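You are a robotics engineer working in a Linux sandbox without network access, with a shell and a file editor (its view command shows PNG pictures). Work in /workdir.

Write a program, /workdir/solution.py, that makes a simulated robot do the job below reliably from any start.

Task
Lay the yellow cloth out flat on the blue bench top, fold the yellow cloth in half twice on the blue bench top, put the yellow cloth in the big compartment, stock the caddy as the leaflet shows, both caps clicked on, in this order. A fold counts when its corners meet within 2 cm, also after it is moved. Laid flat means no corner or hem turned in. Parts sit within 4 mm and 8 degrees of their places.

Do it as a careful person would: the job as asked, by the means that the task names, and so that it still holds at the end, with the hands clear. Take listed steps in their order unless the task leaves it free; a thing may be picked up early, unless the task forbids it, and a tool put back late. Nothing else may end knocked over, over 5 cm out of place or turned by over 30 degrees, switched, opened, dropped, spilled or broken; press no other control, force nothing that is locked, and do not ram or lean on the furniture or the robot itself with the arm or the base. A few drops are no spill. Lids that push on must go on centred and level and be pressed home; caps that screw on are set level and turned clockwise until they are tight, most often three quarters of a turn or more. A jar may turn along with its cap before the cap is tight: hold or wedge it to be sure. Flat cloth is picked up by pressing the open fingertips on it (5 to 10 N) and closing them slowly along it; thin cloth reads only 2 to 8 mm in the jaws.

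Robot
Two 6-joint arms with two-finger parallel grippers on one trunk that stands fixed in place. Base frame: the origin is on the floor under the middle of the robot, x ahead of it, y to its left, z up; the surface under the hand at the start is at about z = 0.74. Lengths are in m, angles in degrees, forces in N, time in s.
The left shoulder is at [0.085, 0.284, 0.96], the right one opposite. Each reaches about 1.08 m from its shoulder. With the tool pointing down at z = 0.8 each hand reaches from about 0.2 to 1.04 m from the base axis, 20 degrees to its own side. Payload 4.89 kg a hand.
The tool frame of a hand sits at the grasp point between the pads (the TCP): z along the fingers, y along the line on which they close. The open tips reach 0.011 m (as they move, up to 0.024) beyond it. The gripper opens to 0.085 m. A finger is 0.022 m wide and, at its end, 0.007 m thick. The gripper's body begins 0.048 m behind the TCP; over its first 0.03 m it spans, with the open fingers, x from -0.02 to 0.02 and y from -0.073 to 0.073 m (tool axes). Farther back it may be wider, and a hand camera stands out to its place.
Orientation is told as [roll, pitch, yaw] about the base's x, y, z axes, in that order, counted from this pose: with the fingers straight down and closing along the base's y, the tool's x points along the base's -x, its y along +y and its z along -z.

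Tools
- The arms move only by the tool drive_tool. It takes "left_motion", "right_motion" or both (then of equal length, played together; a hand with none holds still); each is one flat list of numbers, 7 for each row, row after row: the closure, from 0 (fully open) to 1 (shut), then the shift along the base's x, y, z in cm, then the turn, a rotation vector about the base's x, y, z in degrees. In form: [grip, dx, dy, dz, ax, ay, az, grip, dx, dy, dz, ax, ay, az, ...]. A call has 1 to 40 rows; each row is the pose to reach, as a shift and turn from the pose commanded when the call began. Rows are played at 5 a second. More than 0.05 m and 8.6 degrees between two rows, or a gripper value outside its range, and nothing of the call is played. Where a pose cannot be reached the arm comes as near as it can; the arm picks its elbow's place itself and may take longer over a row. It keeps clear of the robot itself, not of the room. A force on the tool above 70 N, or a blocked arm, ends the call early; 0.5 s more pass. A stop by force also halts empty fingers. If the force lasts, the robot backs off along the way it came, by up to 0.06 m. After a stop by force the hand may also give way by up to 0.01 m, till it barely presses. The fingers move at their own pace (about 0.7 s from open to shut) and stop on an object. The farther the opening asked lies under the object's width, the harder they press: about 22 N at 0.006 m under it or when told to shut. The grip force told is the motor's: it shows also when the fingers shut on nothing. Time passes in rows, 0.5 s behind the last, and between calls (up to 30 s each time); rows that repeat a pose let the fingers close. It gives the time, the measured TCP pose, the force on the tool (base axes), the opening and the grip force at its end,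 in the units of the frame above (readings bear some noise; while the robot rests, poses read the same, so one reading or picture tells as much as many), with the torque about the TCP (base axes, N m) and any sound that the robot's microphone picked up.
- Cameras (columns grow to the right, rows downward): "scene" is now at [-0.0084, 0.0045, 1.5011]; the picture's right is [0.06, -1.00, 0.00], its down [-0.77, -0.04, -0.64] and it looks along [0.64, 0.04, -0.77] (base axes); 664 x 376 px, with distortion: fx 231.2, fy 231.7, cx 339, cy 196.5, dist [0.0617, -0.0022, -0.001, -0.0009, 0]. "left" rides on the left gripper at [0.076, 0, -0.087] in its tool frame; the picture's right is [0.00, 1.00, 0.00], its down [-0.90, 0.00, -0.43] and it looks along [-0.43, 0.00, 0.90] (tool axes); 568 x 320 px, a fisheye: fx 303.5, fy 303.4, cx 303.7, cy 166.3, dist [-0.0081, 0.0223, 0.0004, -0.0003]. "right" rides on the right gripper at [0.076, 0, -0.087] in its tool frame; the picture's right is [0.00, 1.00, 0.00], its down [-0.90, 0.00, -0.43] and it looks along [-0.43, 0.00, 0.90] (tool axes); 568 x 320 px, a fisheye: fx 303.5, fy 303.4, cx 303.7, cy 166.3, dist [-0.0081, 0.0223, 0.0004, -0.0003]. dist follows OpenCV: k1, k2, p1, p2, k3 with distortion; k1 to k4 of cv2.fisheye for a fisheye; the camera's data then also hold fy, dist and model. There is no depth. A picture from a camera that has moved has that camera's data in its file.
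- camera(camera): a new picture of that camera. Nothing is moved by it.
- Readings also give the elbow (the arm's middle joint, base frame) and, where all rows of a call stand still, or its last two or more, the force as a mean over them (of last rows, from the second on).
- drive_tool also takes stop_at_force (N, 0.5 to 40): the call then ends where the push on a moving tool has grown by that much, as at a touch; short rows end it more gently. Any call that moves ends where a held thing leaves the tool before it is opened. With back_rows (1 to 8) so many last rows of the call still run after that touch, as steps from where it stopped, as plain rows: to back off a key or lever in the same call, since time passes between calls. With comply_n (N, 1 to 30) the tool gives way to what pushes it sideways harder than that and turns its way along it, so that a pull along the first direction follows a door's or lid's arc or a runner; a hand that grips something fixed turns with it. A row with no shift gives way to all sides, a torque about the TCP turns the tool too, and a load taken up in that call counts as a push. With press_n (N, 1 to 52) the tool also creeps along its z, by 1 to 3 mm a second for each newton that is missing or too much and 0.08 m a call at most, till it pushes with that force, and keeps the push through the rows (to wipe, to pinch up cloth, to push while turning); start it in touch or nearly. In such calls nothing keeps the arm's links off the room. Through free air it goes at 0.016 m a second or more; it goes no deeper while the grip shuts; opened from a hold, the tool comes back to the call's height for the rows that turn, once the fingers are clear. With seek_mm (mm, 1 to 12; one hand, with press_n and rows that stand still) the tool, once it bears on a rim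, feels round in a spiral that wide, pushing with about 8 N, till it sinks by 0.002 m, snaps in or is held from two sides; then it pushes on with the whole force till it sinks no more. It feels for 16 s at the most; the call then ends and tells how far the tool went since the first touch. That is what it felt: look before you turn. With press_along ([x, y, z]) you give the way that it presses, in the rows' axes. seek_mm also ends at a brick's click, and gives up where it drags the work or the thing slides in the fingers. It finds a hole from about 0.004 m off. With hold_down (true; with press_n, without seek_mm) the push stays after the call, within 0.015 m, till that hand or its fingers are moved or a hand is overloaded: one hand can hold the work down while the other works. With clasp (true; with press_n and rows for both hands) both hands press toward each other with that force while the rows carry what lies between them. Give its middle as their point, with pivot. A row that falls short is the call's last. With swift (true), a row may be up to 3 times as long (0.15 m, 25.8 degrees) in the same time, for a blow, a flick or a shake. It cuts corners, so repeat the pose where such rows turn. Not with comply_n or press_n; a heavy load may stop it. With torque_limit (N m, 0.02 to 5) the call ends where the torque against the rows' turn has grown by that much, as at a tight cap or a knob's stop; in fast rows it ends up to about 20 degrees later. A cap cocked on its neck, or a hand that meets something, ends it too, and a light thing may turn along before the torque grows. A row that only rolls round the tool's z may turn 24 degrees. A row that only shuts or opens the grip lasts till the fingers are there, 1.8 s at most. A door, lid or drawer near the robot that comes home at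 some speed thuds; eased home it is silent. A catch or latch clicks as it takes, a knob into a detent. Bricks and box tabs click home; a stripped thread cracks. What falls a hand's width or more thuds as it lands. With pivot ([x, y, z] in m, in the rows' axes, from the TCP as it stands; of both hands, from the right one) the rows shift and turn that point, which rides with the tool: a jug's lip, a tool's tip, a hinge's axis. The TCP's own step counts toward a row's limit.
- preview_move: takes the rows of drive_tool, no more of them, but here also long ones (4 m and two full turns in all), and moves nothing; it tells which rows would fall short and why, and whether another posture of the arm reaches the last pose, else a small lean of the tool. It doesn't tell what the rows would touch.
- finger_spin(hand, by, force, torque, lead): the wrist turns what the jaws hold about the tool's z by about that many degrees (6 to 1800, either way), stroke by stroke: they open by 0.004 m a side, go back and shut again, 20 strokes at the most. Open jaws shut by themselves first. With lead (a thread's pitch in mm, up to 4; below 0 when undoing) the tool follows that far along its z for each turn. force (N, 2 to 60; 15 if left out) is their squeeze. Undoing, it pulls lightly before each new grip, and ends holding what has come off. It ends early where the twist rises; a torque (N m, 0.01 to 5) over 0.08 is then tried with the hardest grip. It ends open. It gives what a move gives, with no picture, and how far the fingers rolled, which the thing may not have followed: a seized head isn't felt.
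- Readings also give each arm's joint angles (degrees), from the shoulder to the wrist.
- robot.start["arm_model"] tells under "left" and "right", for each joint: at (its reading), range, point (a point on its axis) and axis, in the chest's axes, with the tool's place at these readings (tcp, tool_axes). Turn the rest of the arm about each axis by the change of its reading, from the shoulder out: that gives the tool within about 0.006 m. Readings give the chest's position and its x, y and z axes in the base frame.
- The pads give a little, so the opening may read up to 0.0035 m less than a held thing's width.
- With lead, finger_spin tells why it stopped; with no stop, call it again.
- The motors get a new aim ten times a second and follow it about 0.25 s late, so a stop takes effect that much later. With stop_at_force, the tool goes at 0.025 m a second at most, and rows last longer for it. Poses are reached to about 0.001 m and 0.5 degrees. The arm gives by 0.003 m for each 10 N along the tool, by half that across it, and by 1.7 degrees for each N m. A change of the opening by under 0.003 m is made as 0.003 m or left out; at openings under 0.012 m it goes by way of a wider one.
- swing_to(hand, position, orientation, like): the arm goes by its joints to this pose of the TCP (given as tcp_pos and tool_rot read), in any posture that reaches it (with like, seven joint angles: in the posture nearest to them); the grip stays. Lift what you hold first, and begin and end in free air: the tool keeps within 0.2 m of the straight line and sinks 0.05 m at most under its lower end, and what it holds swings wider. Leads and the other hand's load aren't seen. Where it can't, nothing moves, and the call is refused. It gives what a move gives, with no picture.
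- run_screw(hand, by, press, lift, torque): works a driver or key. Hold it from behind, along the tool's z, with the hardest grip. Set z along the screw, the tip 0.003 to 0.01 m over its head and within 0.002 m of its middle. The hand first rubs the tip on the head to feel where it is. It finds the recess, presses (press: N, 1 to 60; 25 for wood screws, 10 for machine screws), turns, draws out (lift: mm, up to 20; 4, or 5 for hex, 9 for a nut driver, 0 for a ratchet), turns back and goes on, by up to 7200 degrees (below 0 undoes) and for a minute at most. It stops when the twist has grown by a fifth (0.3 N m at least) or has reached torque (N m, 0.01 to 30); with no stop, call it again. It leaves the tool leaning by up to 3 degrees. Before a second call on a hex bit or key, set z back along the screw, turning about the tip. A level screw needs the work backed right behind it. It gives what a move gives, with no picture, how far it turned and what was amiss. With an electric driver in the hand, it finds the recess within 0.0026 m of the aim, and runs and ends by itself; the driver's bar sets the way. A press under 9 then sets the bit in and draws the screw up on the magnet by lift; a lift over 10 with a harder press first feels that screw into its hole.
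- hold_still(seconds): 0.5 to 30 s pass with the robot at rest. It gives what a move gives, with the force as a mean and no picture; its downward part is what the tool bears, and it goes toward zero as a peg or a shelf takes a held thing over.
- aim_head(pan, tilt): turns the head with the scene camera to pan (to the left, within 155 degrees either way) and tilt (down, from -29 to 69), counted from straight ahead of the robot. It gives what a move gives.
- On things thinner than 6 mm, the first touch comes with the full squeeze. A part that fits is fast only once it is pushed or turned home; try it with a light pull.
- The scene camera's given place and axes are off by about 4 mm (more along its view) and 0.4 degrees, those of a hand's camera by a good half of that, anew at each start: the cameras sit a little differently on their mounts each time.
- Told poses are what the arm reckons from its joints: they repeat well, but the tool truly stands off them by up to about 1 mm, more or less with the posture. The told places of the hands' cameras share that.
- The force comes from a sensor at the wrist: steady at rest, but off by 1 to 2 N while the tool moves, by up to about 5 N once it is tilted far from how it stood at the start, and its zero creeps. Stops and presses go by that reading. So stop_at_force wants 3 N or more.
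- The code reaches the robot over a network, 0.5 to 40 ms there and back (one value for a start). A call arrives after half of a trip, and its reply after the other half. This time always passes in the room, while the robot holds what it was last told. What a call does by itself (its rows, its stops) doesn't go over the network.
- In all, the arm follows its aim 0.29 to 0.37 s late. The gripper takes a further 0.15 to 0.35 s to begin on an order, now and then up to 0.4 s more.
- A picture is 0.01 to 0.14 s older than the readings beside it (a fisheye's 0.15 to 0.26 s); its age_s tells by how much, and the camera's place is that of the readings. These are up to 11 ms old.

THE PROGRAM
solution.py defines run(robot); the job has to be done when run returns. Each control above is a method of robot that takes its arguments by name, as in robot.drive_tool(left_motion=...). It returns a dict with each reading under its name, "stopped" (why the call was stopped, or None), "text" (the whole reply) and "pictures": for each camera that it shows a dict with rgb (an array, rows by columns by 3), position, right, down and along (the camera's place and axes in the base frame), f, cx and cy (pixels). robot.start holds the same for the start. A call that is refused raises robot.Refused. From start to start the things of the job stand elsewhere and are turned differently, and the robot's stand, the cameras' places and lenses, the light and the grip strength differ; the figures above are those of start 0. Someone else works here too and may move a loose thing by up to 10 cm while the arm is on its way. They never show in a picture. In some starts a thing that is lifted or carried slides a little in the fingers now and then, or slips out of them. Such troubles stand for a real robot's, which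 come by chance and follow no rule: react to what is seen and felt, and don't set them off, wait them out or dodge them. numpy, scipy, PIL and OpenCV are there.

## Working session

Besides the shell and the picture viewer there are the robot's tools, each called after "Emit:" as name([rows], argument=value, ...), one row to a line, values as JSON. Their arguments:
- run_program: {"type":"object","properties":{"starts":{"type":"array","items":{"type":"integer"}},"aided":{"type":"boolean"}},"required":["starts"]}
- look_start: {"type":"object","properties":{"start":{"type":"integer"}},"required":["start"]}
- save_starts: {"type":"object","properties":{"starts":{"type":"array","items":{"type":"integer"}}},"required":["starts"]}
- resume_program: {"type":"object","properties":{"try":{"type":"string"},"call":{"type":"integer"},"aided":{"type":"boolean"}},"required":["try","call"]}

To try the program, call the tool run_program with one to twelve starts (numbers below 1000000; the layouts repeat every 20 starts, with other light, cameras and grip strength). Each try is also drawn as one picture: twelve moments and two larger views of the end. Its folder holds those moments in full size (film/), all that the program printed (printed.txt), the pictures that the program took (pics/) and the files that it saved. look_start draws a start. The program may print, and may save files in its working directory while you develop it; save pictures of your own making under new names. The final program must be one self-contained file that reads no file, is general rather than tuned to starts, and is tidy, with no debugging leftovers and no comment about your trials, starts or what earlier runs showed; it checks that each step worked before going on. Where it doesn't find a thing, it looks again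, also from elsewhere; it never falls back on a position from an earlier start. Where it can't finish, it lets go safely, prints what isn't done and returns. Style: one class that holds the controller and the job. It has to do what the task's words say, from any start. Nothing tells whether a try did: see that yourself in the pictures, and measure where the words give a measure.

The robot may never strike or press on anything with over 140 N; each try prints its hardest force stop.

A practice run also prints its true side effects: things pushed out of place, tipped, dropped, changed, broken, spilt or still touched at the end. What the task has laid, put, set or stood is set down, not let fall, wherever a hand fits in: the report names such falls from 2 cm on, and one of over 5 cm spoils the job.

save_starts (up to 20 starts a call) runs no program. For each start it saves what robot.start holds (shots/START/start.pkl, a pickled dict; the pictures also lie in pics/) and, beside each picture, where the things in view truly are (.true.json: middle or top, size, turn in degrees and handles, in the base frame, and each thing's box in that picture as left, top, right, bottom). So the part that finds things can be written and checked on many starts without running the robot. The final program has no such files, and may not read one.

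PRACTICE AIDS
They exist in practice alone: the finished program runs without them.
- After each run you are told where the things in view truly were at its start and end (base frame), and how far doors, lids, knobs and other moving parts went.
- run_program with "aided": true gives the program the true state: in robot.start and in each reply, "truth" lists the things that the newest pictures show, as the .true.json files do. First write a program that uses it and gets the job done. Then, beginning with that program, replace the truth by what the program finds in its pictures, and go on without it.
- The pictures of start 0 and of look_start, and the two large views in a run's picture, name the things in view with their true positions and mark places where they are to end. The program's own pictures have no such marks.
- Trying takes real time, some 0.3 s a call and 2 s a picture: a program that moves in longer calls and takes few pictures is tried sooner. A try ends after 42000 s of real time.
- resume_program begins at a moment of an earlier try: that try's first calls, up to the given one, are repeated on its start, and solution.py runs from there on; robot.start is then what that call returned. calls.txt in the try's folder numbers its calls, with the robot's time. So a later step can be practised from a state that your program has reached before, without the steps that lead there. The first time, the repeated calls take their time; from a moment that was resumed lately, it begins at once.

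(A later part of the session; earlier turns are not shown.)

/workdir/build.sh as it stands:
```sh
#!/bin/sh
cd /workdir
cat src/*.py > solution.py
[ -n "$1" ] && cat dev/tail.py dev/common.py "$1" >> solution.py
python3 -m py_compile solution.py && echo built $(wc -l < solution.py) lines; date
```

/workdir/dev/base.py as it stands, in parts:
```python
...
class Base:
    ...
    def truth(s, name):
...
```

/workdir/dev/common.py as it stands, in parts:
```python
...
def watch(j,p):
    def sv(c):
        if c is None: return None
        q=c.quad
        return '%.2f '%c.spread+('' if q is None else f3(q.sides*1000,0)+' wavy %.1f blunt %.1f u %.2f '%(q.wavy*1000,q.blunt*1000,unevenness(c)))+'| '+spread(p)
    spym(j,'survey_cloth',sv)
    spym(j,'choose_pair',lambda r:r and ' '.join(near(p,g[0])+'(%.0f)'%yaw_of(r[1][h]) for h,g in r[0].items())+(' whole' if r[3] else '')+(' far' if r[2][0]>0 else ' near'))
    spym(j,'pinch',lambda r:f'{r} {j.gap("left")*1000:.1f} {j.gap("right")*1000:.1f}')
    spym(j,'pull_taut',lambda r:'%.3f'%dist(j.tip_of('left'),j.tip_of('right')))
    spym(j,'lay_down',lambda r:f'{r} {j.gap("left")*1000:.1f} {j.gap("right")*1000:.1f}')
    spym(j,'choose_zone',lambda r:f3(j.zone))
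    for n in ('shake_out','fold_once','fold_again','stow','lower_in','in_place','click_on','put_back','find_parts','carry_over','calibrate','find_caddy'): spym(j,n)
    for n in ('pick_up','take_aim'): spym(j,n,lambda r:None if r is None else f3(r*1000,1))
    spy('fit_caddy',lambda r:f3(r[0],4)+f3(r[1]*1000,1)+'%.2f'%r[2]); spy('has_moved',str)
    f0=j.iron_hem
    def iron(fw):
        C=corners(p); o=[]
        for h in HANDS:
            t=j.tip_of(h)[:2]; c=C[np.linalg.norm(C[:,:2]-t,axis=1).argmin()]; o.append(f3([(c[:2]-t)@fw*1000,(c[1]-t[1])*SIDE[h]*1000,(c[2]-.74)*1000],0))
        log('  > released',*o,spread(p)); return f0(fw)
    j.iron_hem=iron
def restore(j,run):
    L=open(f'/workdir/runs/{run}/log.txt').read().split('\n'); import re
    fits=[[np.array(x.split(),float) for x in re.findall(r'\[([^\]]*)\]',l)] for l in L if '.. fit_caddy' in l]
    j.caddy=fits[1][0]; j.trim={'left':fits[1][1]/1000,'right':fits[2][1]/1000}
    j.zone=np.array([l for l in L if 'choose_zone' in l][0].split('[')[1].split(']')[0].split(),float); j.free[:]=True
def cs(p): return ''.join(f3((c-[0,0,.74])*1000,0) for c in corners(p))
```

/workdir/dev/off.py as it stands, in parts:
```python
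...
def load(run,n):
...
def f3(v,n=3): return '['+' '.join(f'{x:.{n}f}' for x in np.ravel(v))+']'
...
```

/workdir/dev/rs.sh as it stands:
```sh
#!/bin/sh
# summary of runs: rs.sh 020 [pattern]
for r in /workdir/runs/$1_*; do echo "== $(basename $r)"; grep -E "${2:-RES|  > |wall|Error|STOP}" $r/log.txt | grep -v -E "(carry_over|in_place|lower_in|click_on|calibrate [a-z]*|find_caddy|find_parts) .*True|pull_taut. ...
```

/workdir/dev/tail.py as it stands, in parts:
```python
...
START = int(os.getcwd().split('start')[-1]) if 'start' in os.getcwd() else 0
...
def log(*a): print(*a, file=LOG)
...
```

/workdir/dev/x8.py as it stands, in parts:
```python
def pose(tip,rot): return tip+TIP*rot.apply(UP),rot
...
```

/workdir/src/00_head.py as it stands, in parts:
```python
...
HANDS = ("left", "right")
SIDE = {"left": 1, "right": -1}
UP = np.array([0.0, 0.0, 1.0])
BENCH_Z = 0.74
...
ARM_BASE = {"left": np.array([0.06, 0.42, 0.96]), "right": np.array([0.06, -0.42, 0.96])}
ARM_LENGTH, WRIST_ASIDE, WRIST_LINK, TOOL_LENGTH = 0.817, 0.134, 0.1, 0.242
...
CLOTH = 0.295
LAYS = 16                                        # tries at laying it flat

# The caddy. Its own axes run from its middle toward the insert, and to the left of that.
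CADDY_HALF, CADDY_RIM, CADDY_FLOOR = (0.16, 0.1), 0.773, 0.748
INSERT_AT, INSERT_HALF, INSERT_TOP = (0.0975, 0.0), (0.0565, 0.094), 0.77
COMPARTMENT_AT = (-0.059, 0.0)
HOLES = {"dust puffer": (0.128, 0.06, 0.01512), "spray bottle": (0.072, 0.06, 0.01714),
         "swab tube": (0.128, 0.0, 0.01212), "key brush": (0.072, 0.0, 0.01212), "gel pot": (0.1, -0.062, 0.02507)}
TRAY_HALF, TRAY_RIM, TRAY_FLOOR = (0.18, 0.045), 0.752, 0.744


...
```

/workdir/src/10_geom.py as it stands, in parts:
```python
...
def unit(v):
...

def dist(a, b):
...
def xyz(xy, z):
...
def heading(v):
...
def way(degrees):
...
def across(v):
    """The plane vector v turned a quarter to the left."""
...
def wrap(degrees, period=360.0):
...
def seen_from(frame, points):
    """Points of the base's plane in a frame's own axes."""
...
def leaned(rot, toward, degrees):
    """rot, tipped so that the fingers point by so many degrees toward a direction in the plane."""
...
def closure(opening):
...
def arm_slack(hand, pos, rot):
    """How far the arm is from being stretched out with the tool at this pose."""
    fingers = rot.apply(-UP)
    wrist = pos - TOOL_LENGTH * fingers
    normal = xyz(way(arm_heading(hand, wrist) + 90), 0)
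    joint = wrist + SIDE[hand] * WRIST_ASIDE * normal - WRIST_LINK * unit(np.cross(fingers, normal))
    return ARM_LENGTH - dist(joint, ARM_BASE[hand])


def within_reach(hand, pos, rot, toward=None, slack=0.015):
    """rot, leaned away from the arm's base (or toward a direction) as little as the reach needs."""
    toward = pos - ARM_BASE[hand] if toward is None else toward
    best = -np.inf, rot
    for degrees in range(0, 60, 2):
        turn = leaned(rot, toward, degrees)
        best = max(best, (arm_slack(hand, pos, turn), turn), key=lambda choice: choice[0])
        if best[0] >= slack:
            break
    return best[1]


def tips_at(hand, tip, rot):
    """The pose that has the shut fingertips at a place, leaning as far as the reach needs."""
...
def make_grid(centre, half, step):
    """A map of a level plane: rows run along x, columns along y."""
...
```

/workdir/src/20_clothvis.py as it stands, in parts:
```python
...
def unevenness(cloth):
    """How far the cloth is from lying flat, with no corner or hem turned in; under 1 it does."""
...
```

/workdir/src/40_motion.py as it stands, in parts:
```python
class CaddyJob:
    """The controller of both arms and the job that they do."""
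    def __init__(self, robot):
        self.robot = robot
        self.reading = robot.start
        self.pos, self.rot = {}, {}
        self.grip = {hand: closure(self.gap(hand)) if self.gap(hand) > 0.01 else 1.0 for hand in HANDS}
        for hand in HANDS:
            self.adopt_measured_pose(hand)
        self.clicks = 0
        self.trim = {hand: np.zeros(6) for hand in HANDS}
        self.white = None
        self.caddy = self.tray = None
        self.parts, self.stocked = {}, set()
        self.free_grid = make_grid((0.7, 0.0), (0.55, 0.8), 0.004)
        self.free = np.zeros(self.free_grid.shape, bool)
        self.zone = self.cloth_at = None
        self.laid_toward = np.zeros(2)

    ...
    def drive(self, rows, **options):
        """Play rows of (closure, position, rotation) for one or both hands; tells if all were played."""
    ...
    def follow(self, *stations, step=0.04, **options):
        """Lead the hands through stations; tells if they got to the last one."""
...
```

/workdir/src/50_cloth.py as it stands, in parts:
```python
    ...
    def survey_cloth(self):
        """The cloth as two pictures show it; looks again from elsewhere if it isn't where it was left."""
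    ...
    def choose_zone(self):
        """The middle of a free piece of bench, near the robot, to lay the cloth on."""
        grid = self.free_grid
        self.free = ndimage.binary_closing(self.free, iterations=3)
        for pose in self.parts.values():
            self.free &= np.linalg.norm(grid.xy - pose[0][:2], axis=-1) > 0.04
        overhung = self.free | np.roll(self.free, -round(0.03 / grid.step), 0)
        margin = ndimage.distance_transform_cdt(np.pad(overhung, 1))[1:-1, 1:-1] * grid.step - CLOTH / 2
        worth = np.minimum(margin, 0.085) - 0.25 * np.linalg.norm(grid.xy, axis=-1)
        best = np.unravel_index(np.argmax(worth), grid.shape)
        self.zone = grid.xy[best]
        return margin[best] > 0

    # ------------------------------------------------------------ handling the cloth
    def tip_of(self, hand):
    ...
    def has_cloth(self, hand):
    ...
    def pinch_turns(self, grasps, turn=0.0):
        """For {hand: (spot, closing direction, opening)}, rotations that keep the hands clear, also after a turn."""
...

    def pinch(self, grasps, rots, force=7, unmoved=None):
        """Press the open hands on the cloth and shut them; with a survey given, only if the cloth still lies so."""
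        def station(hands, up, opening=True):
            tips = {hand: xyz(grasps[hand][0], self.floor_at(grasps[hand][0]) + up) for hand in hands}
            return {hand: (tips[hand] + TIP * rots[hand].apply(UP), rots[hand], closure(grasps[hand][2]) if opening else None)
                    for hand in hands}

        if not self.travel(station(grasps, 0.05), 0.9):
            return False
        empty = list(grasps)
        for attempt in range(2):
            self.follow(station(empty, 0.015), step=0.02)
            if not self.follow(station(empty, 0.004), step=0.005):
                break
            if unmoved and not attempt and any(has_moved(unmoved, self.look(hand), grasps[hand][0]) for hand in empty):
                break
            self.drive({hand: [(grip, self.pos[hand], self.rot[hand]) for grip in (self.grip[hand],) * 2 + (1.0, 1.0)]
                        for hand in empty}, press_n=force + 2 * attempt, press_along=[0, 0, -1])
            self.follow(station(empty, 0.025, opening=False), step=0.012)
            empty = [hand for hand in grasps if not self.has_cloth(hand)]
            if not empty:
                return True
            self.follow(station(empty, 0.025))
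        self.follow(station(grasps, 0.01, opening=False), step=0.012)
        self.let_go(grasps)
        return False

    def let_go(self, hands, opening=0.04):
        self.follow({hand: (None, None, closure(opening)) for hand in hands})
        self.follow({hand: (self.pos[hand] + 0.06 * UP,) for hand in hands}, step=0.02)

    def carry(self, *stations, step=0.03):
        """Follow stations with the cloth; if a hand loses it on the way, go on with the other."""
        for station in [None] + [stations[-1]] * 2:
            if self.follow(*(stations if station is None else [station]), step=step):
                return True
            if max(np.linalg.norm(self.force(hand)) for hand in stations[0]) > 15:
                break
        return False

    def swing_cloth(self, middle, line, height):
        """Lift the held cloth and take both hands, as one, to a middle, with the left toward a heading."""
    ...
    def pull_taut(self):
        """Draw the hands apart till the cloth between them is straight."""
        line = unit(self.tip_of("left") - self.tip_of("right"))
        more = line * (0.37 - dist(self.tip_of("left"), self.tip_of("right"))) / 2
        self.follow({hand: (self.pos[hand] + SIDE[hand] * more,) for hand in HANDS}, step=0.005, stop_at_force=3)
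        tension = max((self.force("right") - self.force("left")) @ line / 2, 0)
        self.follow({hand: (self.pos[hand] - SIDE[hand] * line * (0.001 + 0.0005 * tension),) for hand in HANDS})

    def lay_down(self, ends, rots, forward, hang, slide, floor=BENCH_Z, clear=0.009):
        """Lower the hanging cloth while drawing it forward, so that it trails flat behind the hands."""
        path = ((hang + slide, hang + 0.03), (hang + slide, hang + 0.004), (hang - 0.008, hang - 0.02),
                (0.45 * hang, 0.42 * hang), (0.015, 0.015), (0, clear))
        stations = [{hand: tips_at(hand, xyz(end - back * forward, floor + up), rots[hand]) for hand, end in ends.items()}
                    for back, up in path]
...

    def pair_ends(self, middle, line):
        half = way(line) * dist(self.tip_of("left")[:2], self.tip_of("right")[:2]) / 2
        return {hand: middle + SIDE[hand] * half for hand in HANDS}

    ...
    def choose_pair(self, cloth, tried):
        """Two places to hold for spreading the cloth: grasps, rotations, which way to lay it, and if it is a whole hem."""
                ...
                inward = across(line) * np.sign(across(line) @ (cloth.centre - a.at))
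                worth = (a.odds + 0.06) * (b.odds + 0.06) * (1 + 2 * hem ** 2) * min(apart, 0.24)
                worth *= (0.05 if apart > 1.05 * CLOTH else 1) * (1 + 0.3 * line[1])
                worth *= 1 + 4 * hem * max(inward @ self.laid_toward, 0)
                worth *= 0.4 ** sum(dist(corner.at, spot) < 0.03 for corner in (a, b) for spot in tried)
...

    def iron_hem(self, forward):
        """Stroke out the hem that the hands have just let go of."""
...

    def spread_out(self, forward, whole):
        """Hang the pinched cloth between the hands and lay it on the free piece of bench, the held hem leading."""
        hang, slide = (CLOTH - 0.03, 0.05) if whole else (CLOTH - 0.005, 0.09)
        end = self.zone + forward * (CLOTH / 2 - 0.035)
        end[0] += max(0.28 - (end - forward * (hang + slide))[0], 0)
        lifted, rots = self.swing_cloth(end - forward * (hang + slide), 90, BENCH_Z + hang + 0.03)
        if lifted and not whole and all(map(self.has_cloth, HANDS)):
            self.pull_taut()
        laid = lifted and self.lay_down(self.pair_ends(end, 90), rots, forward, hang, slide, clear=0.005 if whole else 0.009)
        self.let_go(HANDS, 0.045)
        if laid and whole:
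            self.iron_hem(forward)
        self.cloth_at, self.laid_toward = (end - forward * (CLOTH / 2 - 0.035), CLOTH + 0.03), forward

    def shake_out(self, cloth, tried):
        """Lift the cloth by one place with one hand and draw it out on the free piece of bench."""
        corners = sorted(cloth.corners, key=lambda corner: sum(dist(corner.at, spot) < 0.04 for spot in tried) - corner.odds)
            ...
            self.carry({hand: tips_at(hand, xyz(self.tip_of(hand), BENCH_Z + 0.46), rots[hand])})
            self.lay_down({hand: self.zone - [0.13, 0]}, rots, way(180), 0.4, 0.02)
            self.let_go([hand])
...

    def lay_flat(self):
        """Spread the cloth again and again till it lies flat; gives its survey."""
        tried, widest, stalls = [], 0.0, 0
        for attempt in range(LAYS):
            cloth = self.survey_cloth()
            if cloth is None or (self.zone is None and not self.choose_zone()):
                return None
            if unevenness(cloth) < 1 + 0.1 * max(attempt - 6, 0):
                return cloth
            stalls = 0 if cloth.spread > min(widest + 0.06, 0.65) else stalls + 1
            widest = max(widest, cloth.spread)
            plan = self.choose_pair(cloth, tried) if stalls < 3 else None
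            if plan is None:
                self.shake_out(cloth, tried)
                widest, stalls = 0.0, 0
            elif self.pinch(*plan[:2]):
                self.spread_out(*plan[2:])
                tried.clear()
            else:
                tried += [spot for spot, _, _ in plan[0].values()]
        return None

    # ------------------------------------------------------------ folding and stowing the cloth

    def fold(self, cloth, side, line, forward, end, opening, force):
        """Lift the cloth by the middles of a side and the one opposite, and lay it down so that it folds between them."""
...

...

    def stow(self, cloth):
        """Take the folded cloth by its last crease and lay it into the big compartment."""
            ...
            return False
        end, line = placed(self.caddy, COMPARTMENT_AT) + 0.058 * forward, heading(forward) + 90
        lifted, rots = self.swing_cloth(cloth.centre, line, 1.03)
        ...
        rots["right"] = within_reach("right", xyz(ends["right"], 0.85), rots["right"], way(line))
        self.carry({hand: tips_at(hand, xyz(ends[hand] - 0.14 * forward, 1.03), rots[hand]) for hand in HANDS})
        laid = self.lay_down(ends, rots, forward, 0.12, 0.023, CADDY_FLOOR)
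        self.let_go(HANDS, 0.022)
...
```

Emit:
run_program(starts=[43], aided=true)

```text
start 43: the program ran to its end; ended at 7 s after 193 calls; force stops 0; side effects: none; picture: runs/026_start43/film.png
truly, at the start (base frame, m): yellow cloth middle [0.514, -0.145, 0.759], its own corners [[0.399, -0.161, 0.741], [0.497, -0.142, 0.741], [0.591, -0.063, 0.741], [0.504, -0.207, 0.764]], 20% lying open; blue bench top top [0.68, 0.27, 0.74], turned -90.0 degrees; big compartment top [0.546, 0.278, 0.748], turned -92.0 degrees; cleaning caddy middle [0.544, 0.219, 0.756], turned -92.0 degrees; spray bottle middle [0.341, 0.397, 0.79], turned -166.0 degrees; dust puffer middle [0.35, 0.241, 0.8], turned -92.0 degrees; gel pot middle [0.344, 0.053, 0.766], turned -92.0 degrees; key brush middle [0.348, 0.189, 0.785], turned -92.0 degrees; swab tube middle [0.347, 0.147, 0.783], turned -92.0 degrees; spray cap middle [0.354, 0.349, 0.756], turned -92.0 degrees; swab tube cap middle [0.346, 0.106, 0.752], turned -92.0 degrees; caddy leaflet middle [0.777, 0.234, 0.873], turned -86.0 degrees
truly, at the end (base frame, m): yellow cloth middle [0.514, -0.145, 0.759], its own corners [[0.399, -0.161, 0.741], [0.497, -0.142, 0.741], [0.591, -0.063, 0.741], [0.504, -0.207, 0.764]], 20% lying open; blue bench top top [0.68, 0.27, 0.74], turned -90.0 degrees; big compartment top [0.546, 0.278, 0.748], turned -92.0 degrees; cleaning caddy middle [0.544, 0.219, 0.756], turned -92.0 degrees; spray bottle middle [0.341, 0.397, 0.79], turned -166.0 degrees; dust puffer middle [0.35, 0.241, 0.8], turned -92.0 degrees; gel pot middle [0.344, 0.053, 0.766], turned -92.0 degrees; key brush middle [0.348, 0.189, 0.785], turned -92.0 degrees; swab tube middle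 [0.347, 0.147, 0.783], turned -92.0 degrees; spray cap middle [0.354, 0.349, 0.756], turned -92.0 degrees; swab tube cap middle [0.346, 0.106, 0.752], turned -92.0 degrees; stock tray middle [0.349, 0.199, 0.746], turned -92.0 degrees; caddy leaflet middle [0.777, 0.234, 0.873], turned -86.0 degrees
```

```bash
cd /workdir; dev/rs.sh 026 'RES|Error' 600
```

```text
== 026_start43
RES right hand would fall short: row 5, 6, 7 (row 5: the arm would meet the robot's body; short by 0.081 m and 0.0 degrees; another posture of the arm reaches the last pose) ['stopped', 'text', 'right hand would fall short', 'truth', 'pictures']
RES fold2 -0.15 lean0 z0.78 BBB... lean0 z0.92 ...... lean20 z0.78 ...... lean20 z0.92 ......
RES fold2 -0.31 lean0 z0.78 BBBBB. lean0 z0.92 BBB... lean20 z0.78 BO.... lean20 z0.92 B.....
RES fold1 -0.15 lean0 z0.78 BBBB.. lean0 z0.92 B..... lean20 z0.78 ...... lean20 z0.92 ......
RES fold1 -0.31 lean0 z0.78 BBBBB. lean0 z0.92 BBB... lean20 z0.78 BB.... lean20 z0.92 ......
RES fold1b -0.15 lean0 z0.78 BBBB.. lean0 z0.92 B..... lean20 z0.78 ...... lean20 z0.92 ......
RES fold1b -0.31 lean0 z0.78 BBBBB. lean0 z0.92 BBB... lean20 z0.78 BB.... lean20 z0.92 ......
RES pt -0.15 lean0 z1.08 ...... lean20 z1.08 ......
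RES pt -0.31 lean0 z1.08 BB.... lean20 z1.08 ......
RES pt2 -0.15 lean0 z1.08 ...... lean20 z1.08 ......
RES pt2 -0.31 lean0 z1.08 BB.... lean20 z1.08 ......
```

```bash
cd /workdir; python3 - <<'E'
s=open('src/10_geom.py').read()
s=s.replace('''    """How far the arm is from being stretched out with the tool at this pose."""''','''    """How far the arm is from being stretched out, or from meeting the body, with the tool at this pose."""''')
s=s.replace('''    return ARM_LENGTH - dist(joint, ARM_BASE[hand])
''','''    return min(ARM_LENGTH - dist(joint, ARM_BASE[hand]), dist(wrist[:2], ARM_BASE[hand][:2]) - 0.29 + 0.22 * (pos[2] - 0.78))
''')
s=s.replace('''    """rot, leaned away from the arm's base (or toward a direction) as little as the reach needs."""
    toward = pos - ARM_BASE[hand] if toward is None else toward
''','''    """rot, leaned away from the arm's base (or toward a direction) or back as little as the reach needs."""
    if toward is None:
        toward = pos - ARM_BASE[hand] if dist(pos[:2], ARM_BASE[hand][:2]) > 0.55 else way(180)
''')
open('src/10_geom.py','w').write(s)

s=open('src/00_head.py').read()
s=s.replace('''# tries at laying it flat
''','''# tries at laying it flat

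# Ways of laying the held cloth down: how far the fingertips are before their goal, how high, and how they lean back.
LAY_BY_POINTS = ((0.38, 0.32, 0), (0.38, 0.294, 0), (0.282, 0.27, 0), (0.13, 0.122, 0), (0.015, 0.015, 0), (0, 0.009, 0))
LAY_BY_HEM = ((0.315, 0.295, 0), (0.315, 0.269, 0), (0.257, 0.245, 0), (0.119, 0.111, 0), (0.015, 0.015, 0), (0, 0.005, 0))
LAY_BY_ONE_POINT = ((0.42, 0.43, 0), (0.39, 0.38, 0), (0.18, 0.17, 0), (0, 0.009, 0))
LAY_OVER_EDGE = ((0.265, 0.165, 10), (0.265, 0.04, 30), (0.21, 0.018, 30), (0.03, 0.013, 0), (0, 0.009, 0))
LAY_OVER_RIM = ((0.165, 0.19, 0), (0.165, 0.132, 0), (0.118, 0.12, 0), (0.083, 0.097, 0), (0.06, 0.064, 0), (0.04, 0.033, 0),
                (0.015, 0.014, 0), (0, 0.009, 0))
''')
open('src/00_head.py','w').write(s)

s=open('src/50_cloth.py').read()
def sub(a,b,new):
    global s
    i=s.index(a); k=s.index(b,i) if b else len(s); s=s[:i]+new+s[k:]
s=s.replace('''        self.zone = grid.xy[best]
''','''        self.zone = grid.xy[best]
        self.bench_edge = grid.xy[np.flatnonzero(~self.free[:best[0], best[1]]).max(initial=0), best[1], 0]
''')
s=s.replace('''    def pinch(self, grasps, rots, force=7, unmoved=None):
        """Press the open hands on the cloth and shut them; with a survey given, only if the cloth still lies so."""
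''','''    def pinch(self, grasps, rots, force=7, unmoved=None, gather=0.0):
        """Press the open hands on the cloth, slide them together by a length and shut them.

        With a survey given, the hands shut only if the cloth still lies as surveyed."""
        middle = np.mean([spot for spot, _, _ in grasps.values()], 0)
        slides = {hand: xyz(gather * unit(middle - spot), 0) for hand, (spot, _, _) in grasps.items()}

''')
s=s.replace('''            self.drive({hand: [(grip, self.pos[hand], self.rot[hand]) for grip in (self.grip[hand],) * 2 + (1.0, 1.0)]
                        for hand in empty}, press_n=force + 2 * attempt, press_along=[0, 0, -1])
            self.follow(station(empty, 0.025, opening=False), step=0.012)
''','''            shares = (0, 0, 0, 0.5, 1, 1) if gather and not attempt else (0, 0)
            self.drive({hand: [(self.grip[hand], self.pos[hand] + share * slides[hand], self.rot[hand]) for share in shares]
                        + [(1.0, self.pos[hand] + shares[-1] * slides[hand], self.rot[hand])] * 2 for hand in empty},
                       press_n=force + 2 * attempt, press_along=[0, 0, -1])
            self.follow({hand: (self.pos[hand] + 0.025 * UP,) for hand in empty}, step=0.012)
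''')
sub('    def let_go(self','    def carry(self','''    def let_go(self, hands, opening=0.04):
        """Open the hands and lift them clear; cloth that is still held up is first brought down on the free bench."""
        tips = {hand: self.tip_of(hand) for hand in hands}
        if any(self.has_cloth(hand) and (tip[2] > BENCH_Z + 0.04 or tip[0] < self.bench_edge + 0.03) for hand, tip in tips.items()):
            shift = xyz(self.zone - np.mean(list(tips.values()), 0)[:2], 0)
            self.carry(*({hand: tips_at(hand, xyz(tip + share * shift, max(tip[2], 0.9)), self.rot[hand])
                          for hand, tip in tips.items()} for share in (0, 1)))
            self.carry({hand: tips_at(hand, xyz(self.tip_of(hand), BENCH_Z + 0.015), self.rot[hand]) for hand in hands})
        self.follow({hand: (None, None, closure(opening)) for hand in hands})
        self.follow({hand: (self.pos[hand] + 0.06 * UP,) for hand in hands}, step=0.02)

''')
s=s.replace("step=0.005, stop_at_force=3)","step=0.0013, stop_at_force=3)")
sub('    def lay_down(self','    def pair_ends','''    def lay_down(self, ends, rots, forward, path, floor=BENCH_Z):
        """Lower the hanging cloth while drawing it forward, so that it trails flat behind the hands."""
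        stations = [{hand: tips_at(hand, xyz(end - back * forward, floor + up), leaned(rots[hand], -forward, lean))
                     for hand, end in ends.items()} for back, up, lean in path]
        return self.carry(stations[0]) and self.carry(*stations[1:], step=0.02 if path[0][1] > 0.25 else 0.012)

''')
s=s.replace('''                worth = (a.odds + 0.06) * (b.odds + 0.06) * (1 + 2 * hem ** 2) * min(apart, 0.24)
''','''                worth = (a.odds + 0.06) * (b.odds + 0.06) * (1 + 2 * hem ** 2)
                worth *= 0.15 + math.exp(-((CLOTH - apart) / 0.05) ** 2) if cloth.spread > 0.6 else min(apart, 0.24)
''')
sub('    def spread_out(self','    def shake_out','''    def spread_out(self, forward, whole):
        """Hang the pinched cloth between the hands and lay it on the free piece of bench, the held hem leading."""
        path = LAY_BY_HEM if whole else LAY_BY_POINTS
        back, up, _ = path[0]
        end = self.zone + forward * (CLOTH / 2 - 0.035)
        end[0] += max(max(0.29, self.bench_edge + 0.03 * (not whole) - 0.02) - (end - back * forward)[0], 0)
        lifted, rots = self.swing_cloth(end - back * forward, 90, BENCH_Z + up)
        if lifted and not whole and all(map(self.has_cloth, HANDS)):
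            self.pull_taut()
        laid = lifted and self.lay_down(self.pair_ends(end, 90), rots, forward, path)
        self.let_go(HANDS, 0.045)
        if laid and whole:
            self.iron_hem(forward)
        self.cloth_at, self.laid_toward = (end - forward * (CLOTH / 2 - 0.035), CLOTH + 0.03), forward

''')
s=s.replace("rots, way(180), 0.4, 0.02)","rots, way(180), LAY_BY_ONE_POINT)")
sub('    def lay_flat(self','    # ------------------------------------------------------------ folding','''    def lay_flat(self):
        """Spread the cloth again and again till it lies flat; gives its survey."""
        tried, widest, stalls, ironed = [], 0.0, 0, 0
        for _ in range(LAYS):
            cloth = self.survey_cloth()
            if cloth is None or (self.zone is None and not self.choose_zone()):
                return None
            if unevenness(cloth) < 0.85 + 0.2 * max(ironed, 1):
                return cloth
            stalls = 0 if cloth.spread > min(widest + 0.06, 0.65) else stalls + 1
            widest = max(widest, cloth.spread)
            plan = self.choose_pair(cloth, tried) if stalls < 3 else None
            if plan is None:
                self.shake_out(cloth, tried)
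                widest, stalls = 0.0, 0
            elif self.pinch(*plan[:2], gather=0.0 if plan[3] else 0.012):
                self.spread_out(*plan[2:])
                ironed += plan[3]
                tried.clear()
            else:
                tried += [spot for spot, _, _ in plan[0].values()]
        return None

''')
sub('    def fold(self','    def stow(self','''    def fold(self, cloth, side, insets, opening, force, bias):
        """Lift the cloth by the middles of a side (left hand) and the one opposite, and draw it on over the bench's edge."""
        corners = np.roll(cloth.quad.corners, -side, 0)
        middles = corners[:2].mean(0), corners[2:].mean(0)
        line = unit(middles[0] - middles[1])
        ahead, grasps = -across(line), {}
        for hand, middle, inset in zip(HANDS, middles, insets):
            out, aside = seen_from(np.r_[middle, heading(SIDE[hand] * line)], cloth.edge).T
            hem = np.median(out[(np.abs(aside) < 0.025) & (np.abs(out) < 0.03)])
            grasps[hand] = middle + SIDE[hand] * line * (hem - inset) - bias * ahead, ahead, opening
        rots = self.pinch_turns(grasps, wrap(90 - heading(line)))
        if not rots or not self.pinch(grasps, rots, force, unmoved=cloth):
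            return False
        end = np.array([self.bench_edge + 0.21, self.zone[1]])
        lifted, rots = self.swing_cloth(end - [0.1, 0], 90, BENCH_Z + 0.165)
        laid = lifted and all(map(self.has_cloth, HANDS)) and self.lay_down(self.pair_ends(end, 90), rots, way(0), LAY_OVER_EDGE)
        self.let_go(HANDS, 0.03)
        self.cloth_at = end - [0.06, 0], CLOTH
        return laid

    def fold_once(self, cloth):
        sides = np.roll(cloth.quad.corners, -1, 0) - cloth.quad.corners
        return self.fold(cloth, np.argmin(sides[:, 0]), (0.015, 0.015), 0.045, 7, 0.002)

    def fold_again(self, cloth):
        sides = np.roll(cloth.quad.corners, -1, 0) - cloth.quad.corners
        return self.fold(cloth, np.argmax(sides[:, 1]), (0.015, 0.021), 0.06, 10, 0.0)

''')
s=s.replace('''xyz(ends[hand] - 0.14 * forward, 1.03)''','''xyz(ends[hand] - LAY_OVER_RIM[0][0] * forward, 1.03)''').replace("rots, forward, 0.12, 0.023, CADDY_FLOOR)","rots, forward, LAY_OVER_RIM, CADDY_FLOOR)").replace("COMPARTMENT_AT) + 0.058 * forward","COMPARTMENT_AT) + 0.06 * forward")
open('src/50_cloth.py','w').write(s)
s=open('src/40_motion.py').read().replace("self.zone = self.cloth_at = None","self.zone = self.bench_edge = self.cloth_at = None"); open('src/40_motion.py','w').write(s)
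s=open('dev/common.py').read().replace("j.free[:]=True","j.free[:]=True; j.bench_edge=p_edge(run)")+'''def p_edge(run): return pickle.load(open(f'/workdir/runs/{run}/p034.pkl','rb'))['truth']['blue bench top']['top'][0]-0.4
'''
s=s.replace("lambda r:f3(j.zone))","lambda r:f3(j.zone)+' edge %.3f'%j.bench_edge)")
open('dev/common.py','w').write(s)
E
python3 - <<'E'
exec(open('/workdir/dev/off.py').read())
for run,free in pickle.load(open('/workdir/tmp/free.pkl','rb')).items():
    j=CaddyJob.__new__(CaddyJob); j.free=free; j.free_grid=make_grid((0.7, 0.0), (0.55, 0.8), 0.004); j.parts={}
    t=load(run,34).truth['blue bench top']
    print(run,j.choose_zone(),f3(j.zone),round(j.bench_edge,3),t['top'],t.get('size'))
E
cat > dev/x18.py <<'E'
def exp(j, p):
    p.show=False; restore(j,'021_start%d'%START); watch(j,p)
    j.cloth_at=j.zone,CLOTH
    c=j.survey_cloth(); old=j.lay_down
    def lay(*a,**k):
        log('RES hang',cs(p)); return old(*a,**k)
    j.lay_down=lay
    for step in (j.fold_once,j.fold_again,j.stow):
        ok=step(c); c=j.survey_cloth(); log('RES',ok,cs(p))
        if c is None or c.quad is None: return
E
./build.sh dev/x18.py
```

```text
020_start0 True [0.580 -0.162] 0.376 [0.78, 0.32, 0.74] [1.54, 0.78]
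020_start1 True [0.524 -0.306] 0.276 [0.68, 0.17, 0.74] [1.54, 0.78]
020_start13 True [0.584 -0.142] 0.38 [0.78, 0.32, 0.74] [1.54, 0.78]
020_start15 True [0.632 -0.254] 0.428 [0.83, 0.22, 0.74] [1.54, 0.78]
020_start17 True [0.484 -0.202] 0.276 [0.68, 0.27, 0.74] [1.54, 0.78]
020_start2 True [0.628 -0.202] 0.42 [0.83, 0.27, 0.74] [1.54, 0.78]
020_start3 True [0.476 -0.202] 0.268 [0.68, 0.27, 0.74] [1.54, 0.78]
020_start5 True [0.632 -0.150] 0.428 [0.83, 0.32, 0.74] [1.54, 0.78]
020_start7 True [0.576 -0.306] 0.376 [0.78, 0.17, 0.74] [1.54, 0.78]
020_start9 True [0.572 -0.302] 0.372 [0.78, 0.17, 0.74] [1.54, 0.78]
built 1636 lines
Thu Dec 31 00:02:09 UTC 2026
```

```bash
cd /workdir; ls; wc -l src/*; cat build.sh
```

```text
__pycache__
build.sh
dev
pics
runs
shots
solution.py
src
start0
tmp
   83 src/00_head.py
  229 src/10_geom.py
  174 src/20_clothvis.py
  104 src/25_caddyvis.py
  161 src/30_parts.py
  138 src/40_motion.py
  334 src/50_cloth.py
  298 src/60_stock.py
    4 src/90_main.py
 1525 total
#!/bin/sh
cd /workdir
cat src/*.py > solution.py
[ -n "$1" ] && cat dev/tail.py dev/common.py "$1" >> solution.py
python3 -m py_compile solution.py && echo built $(wc -l < solution.py) lines; date
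```

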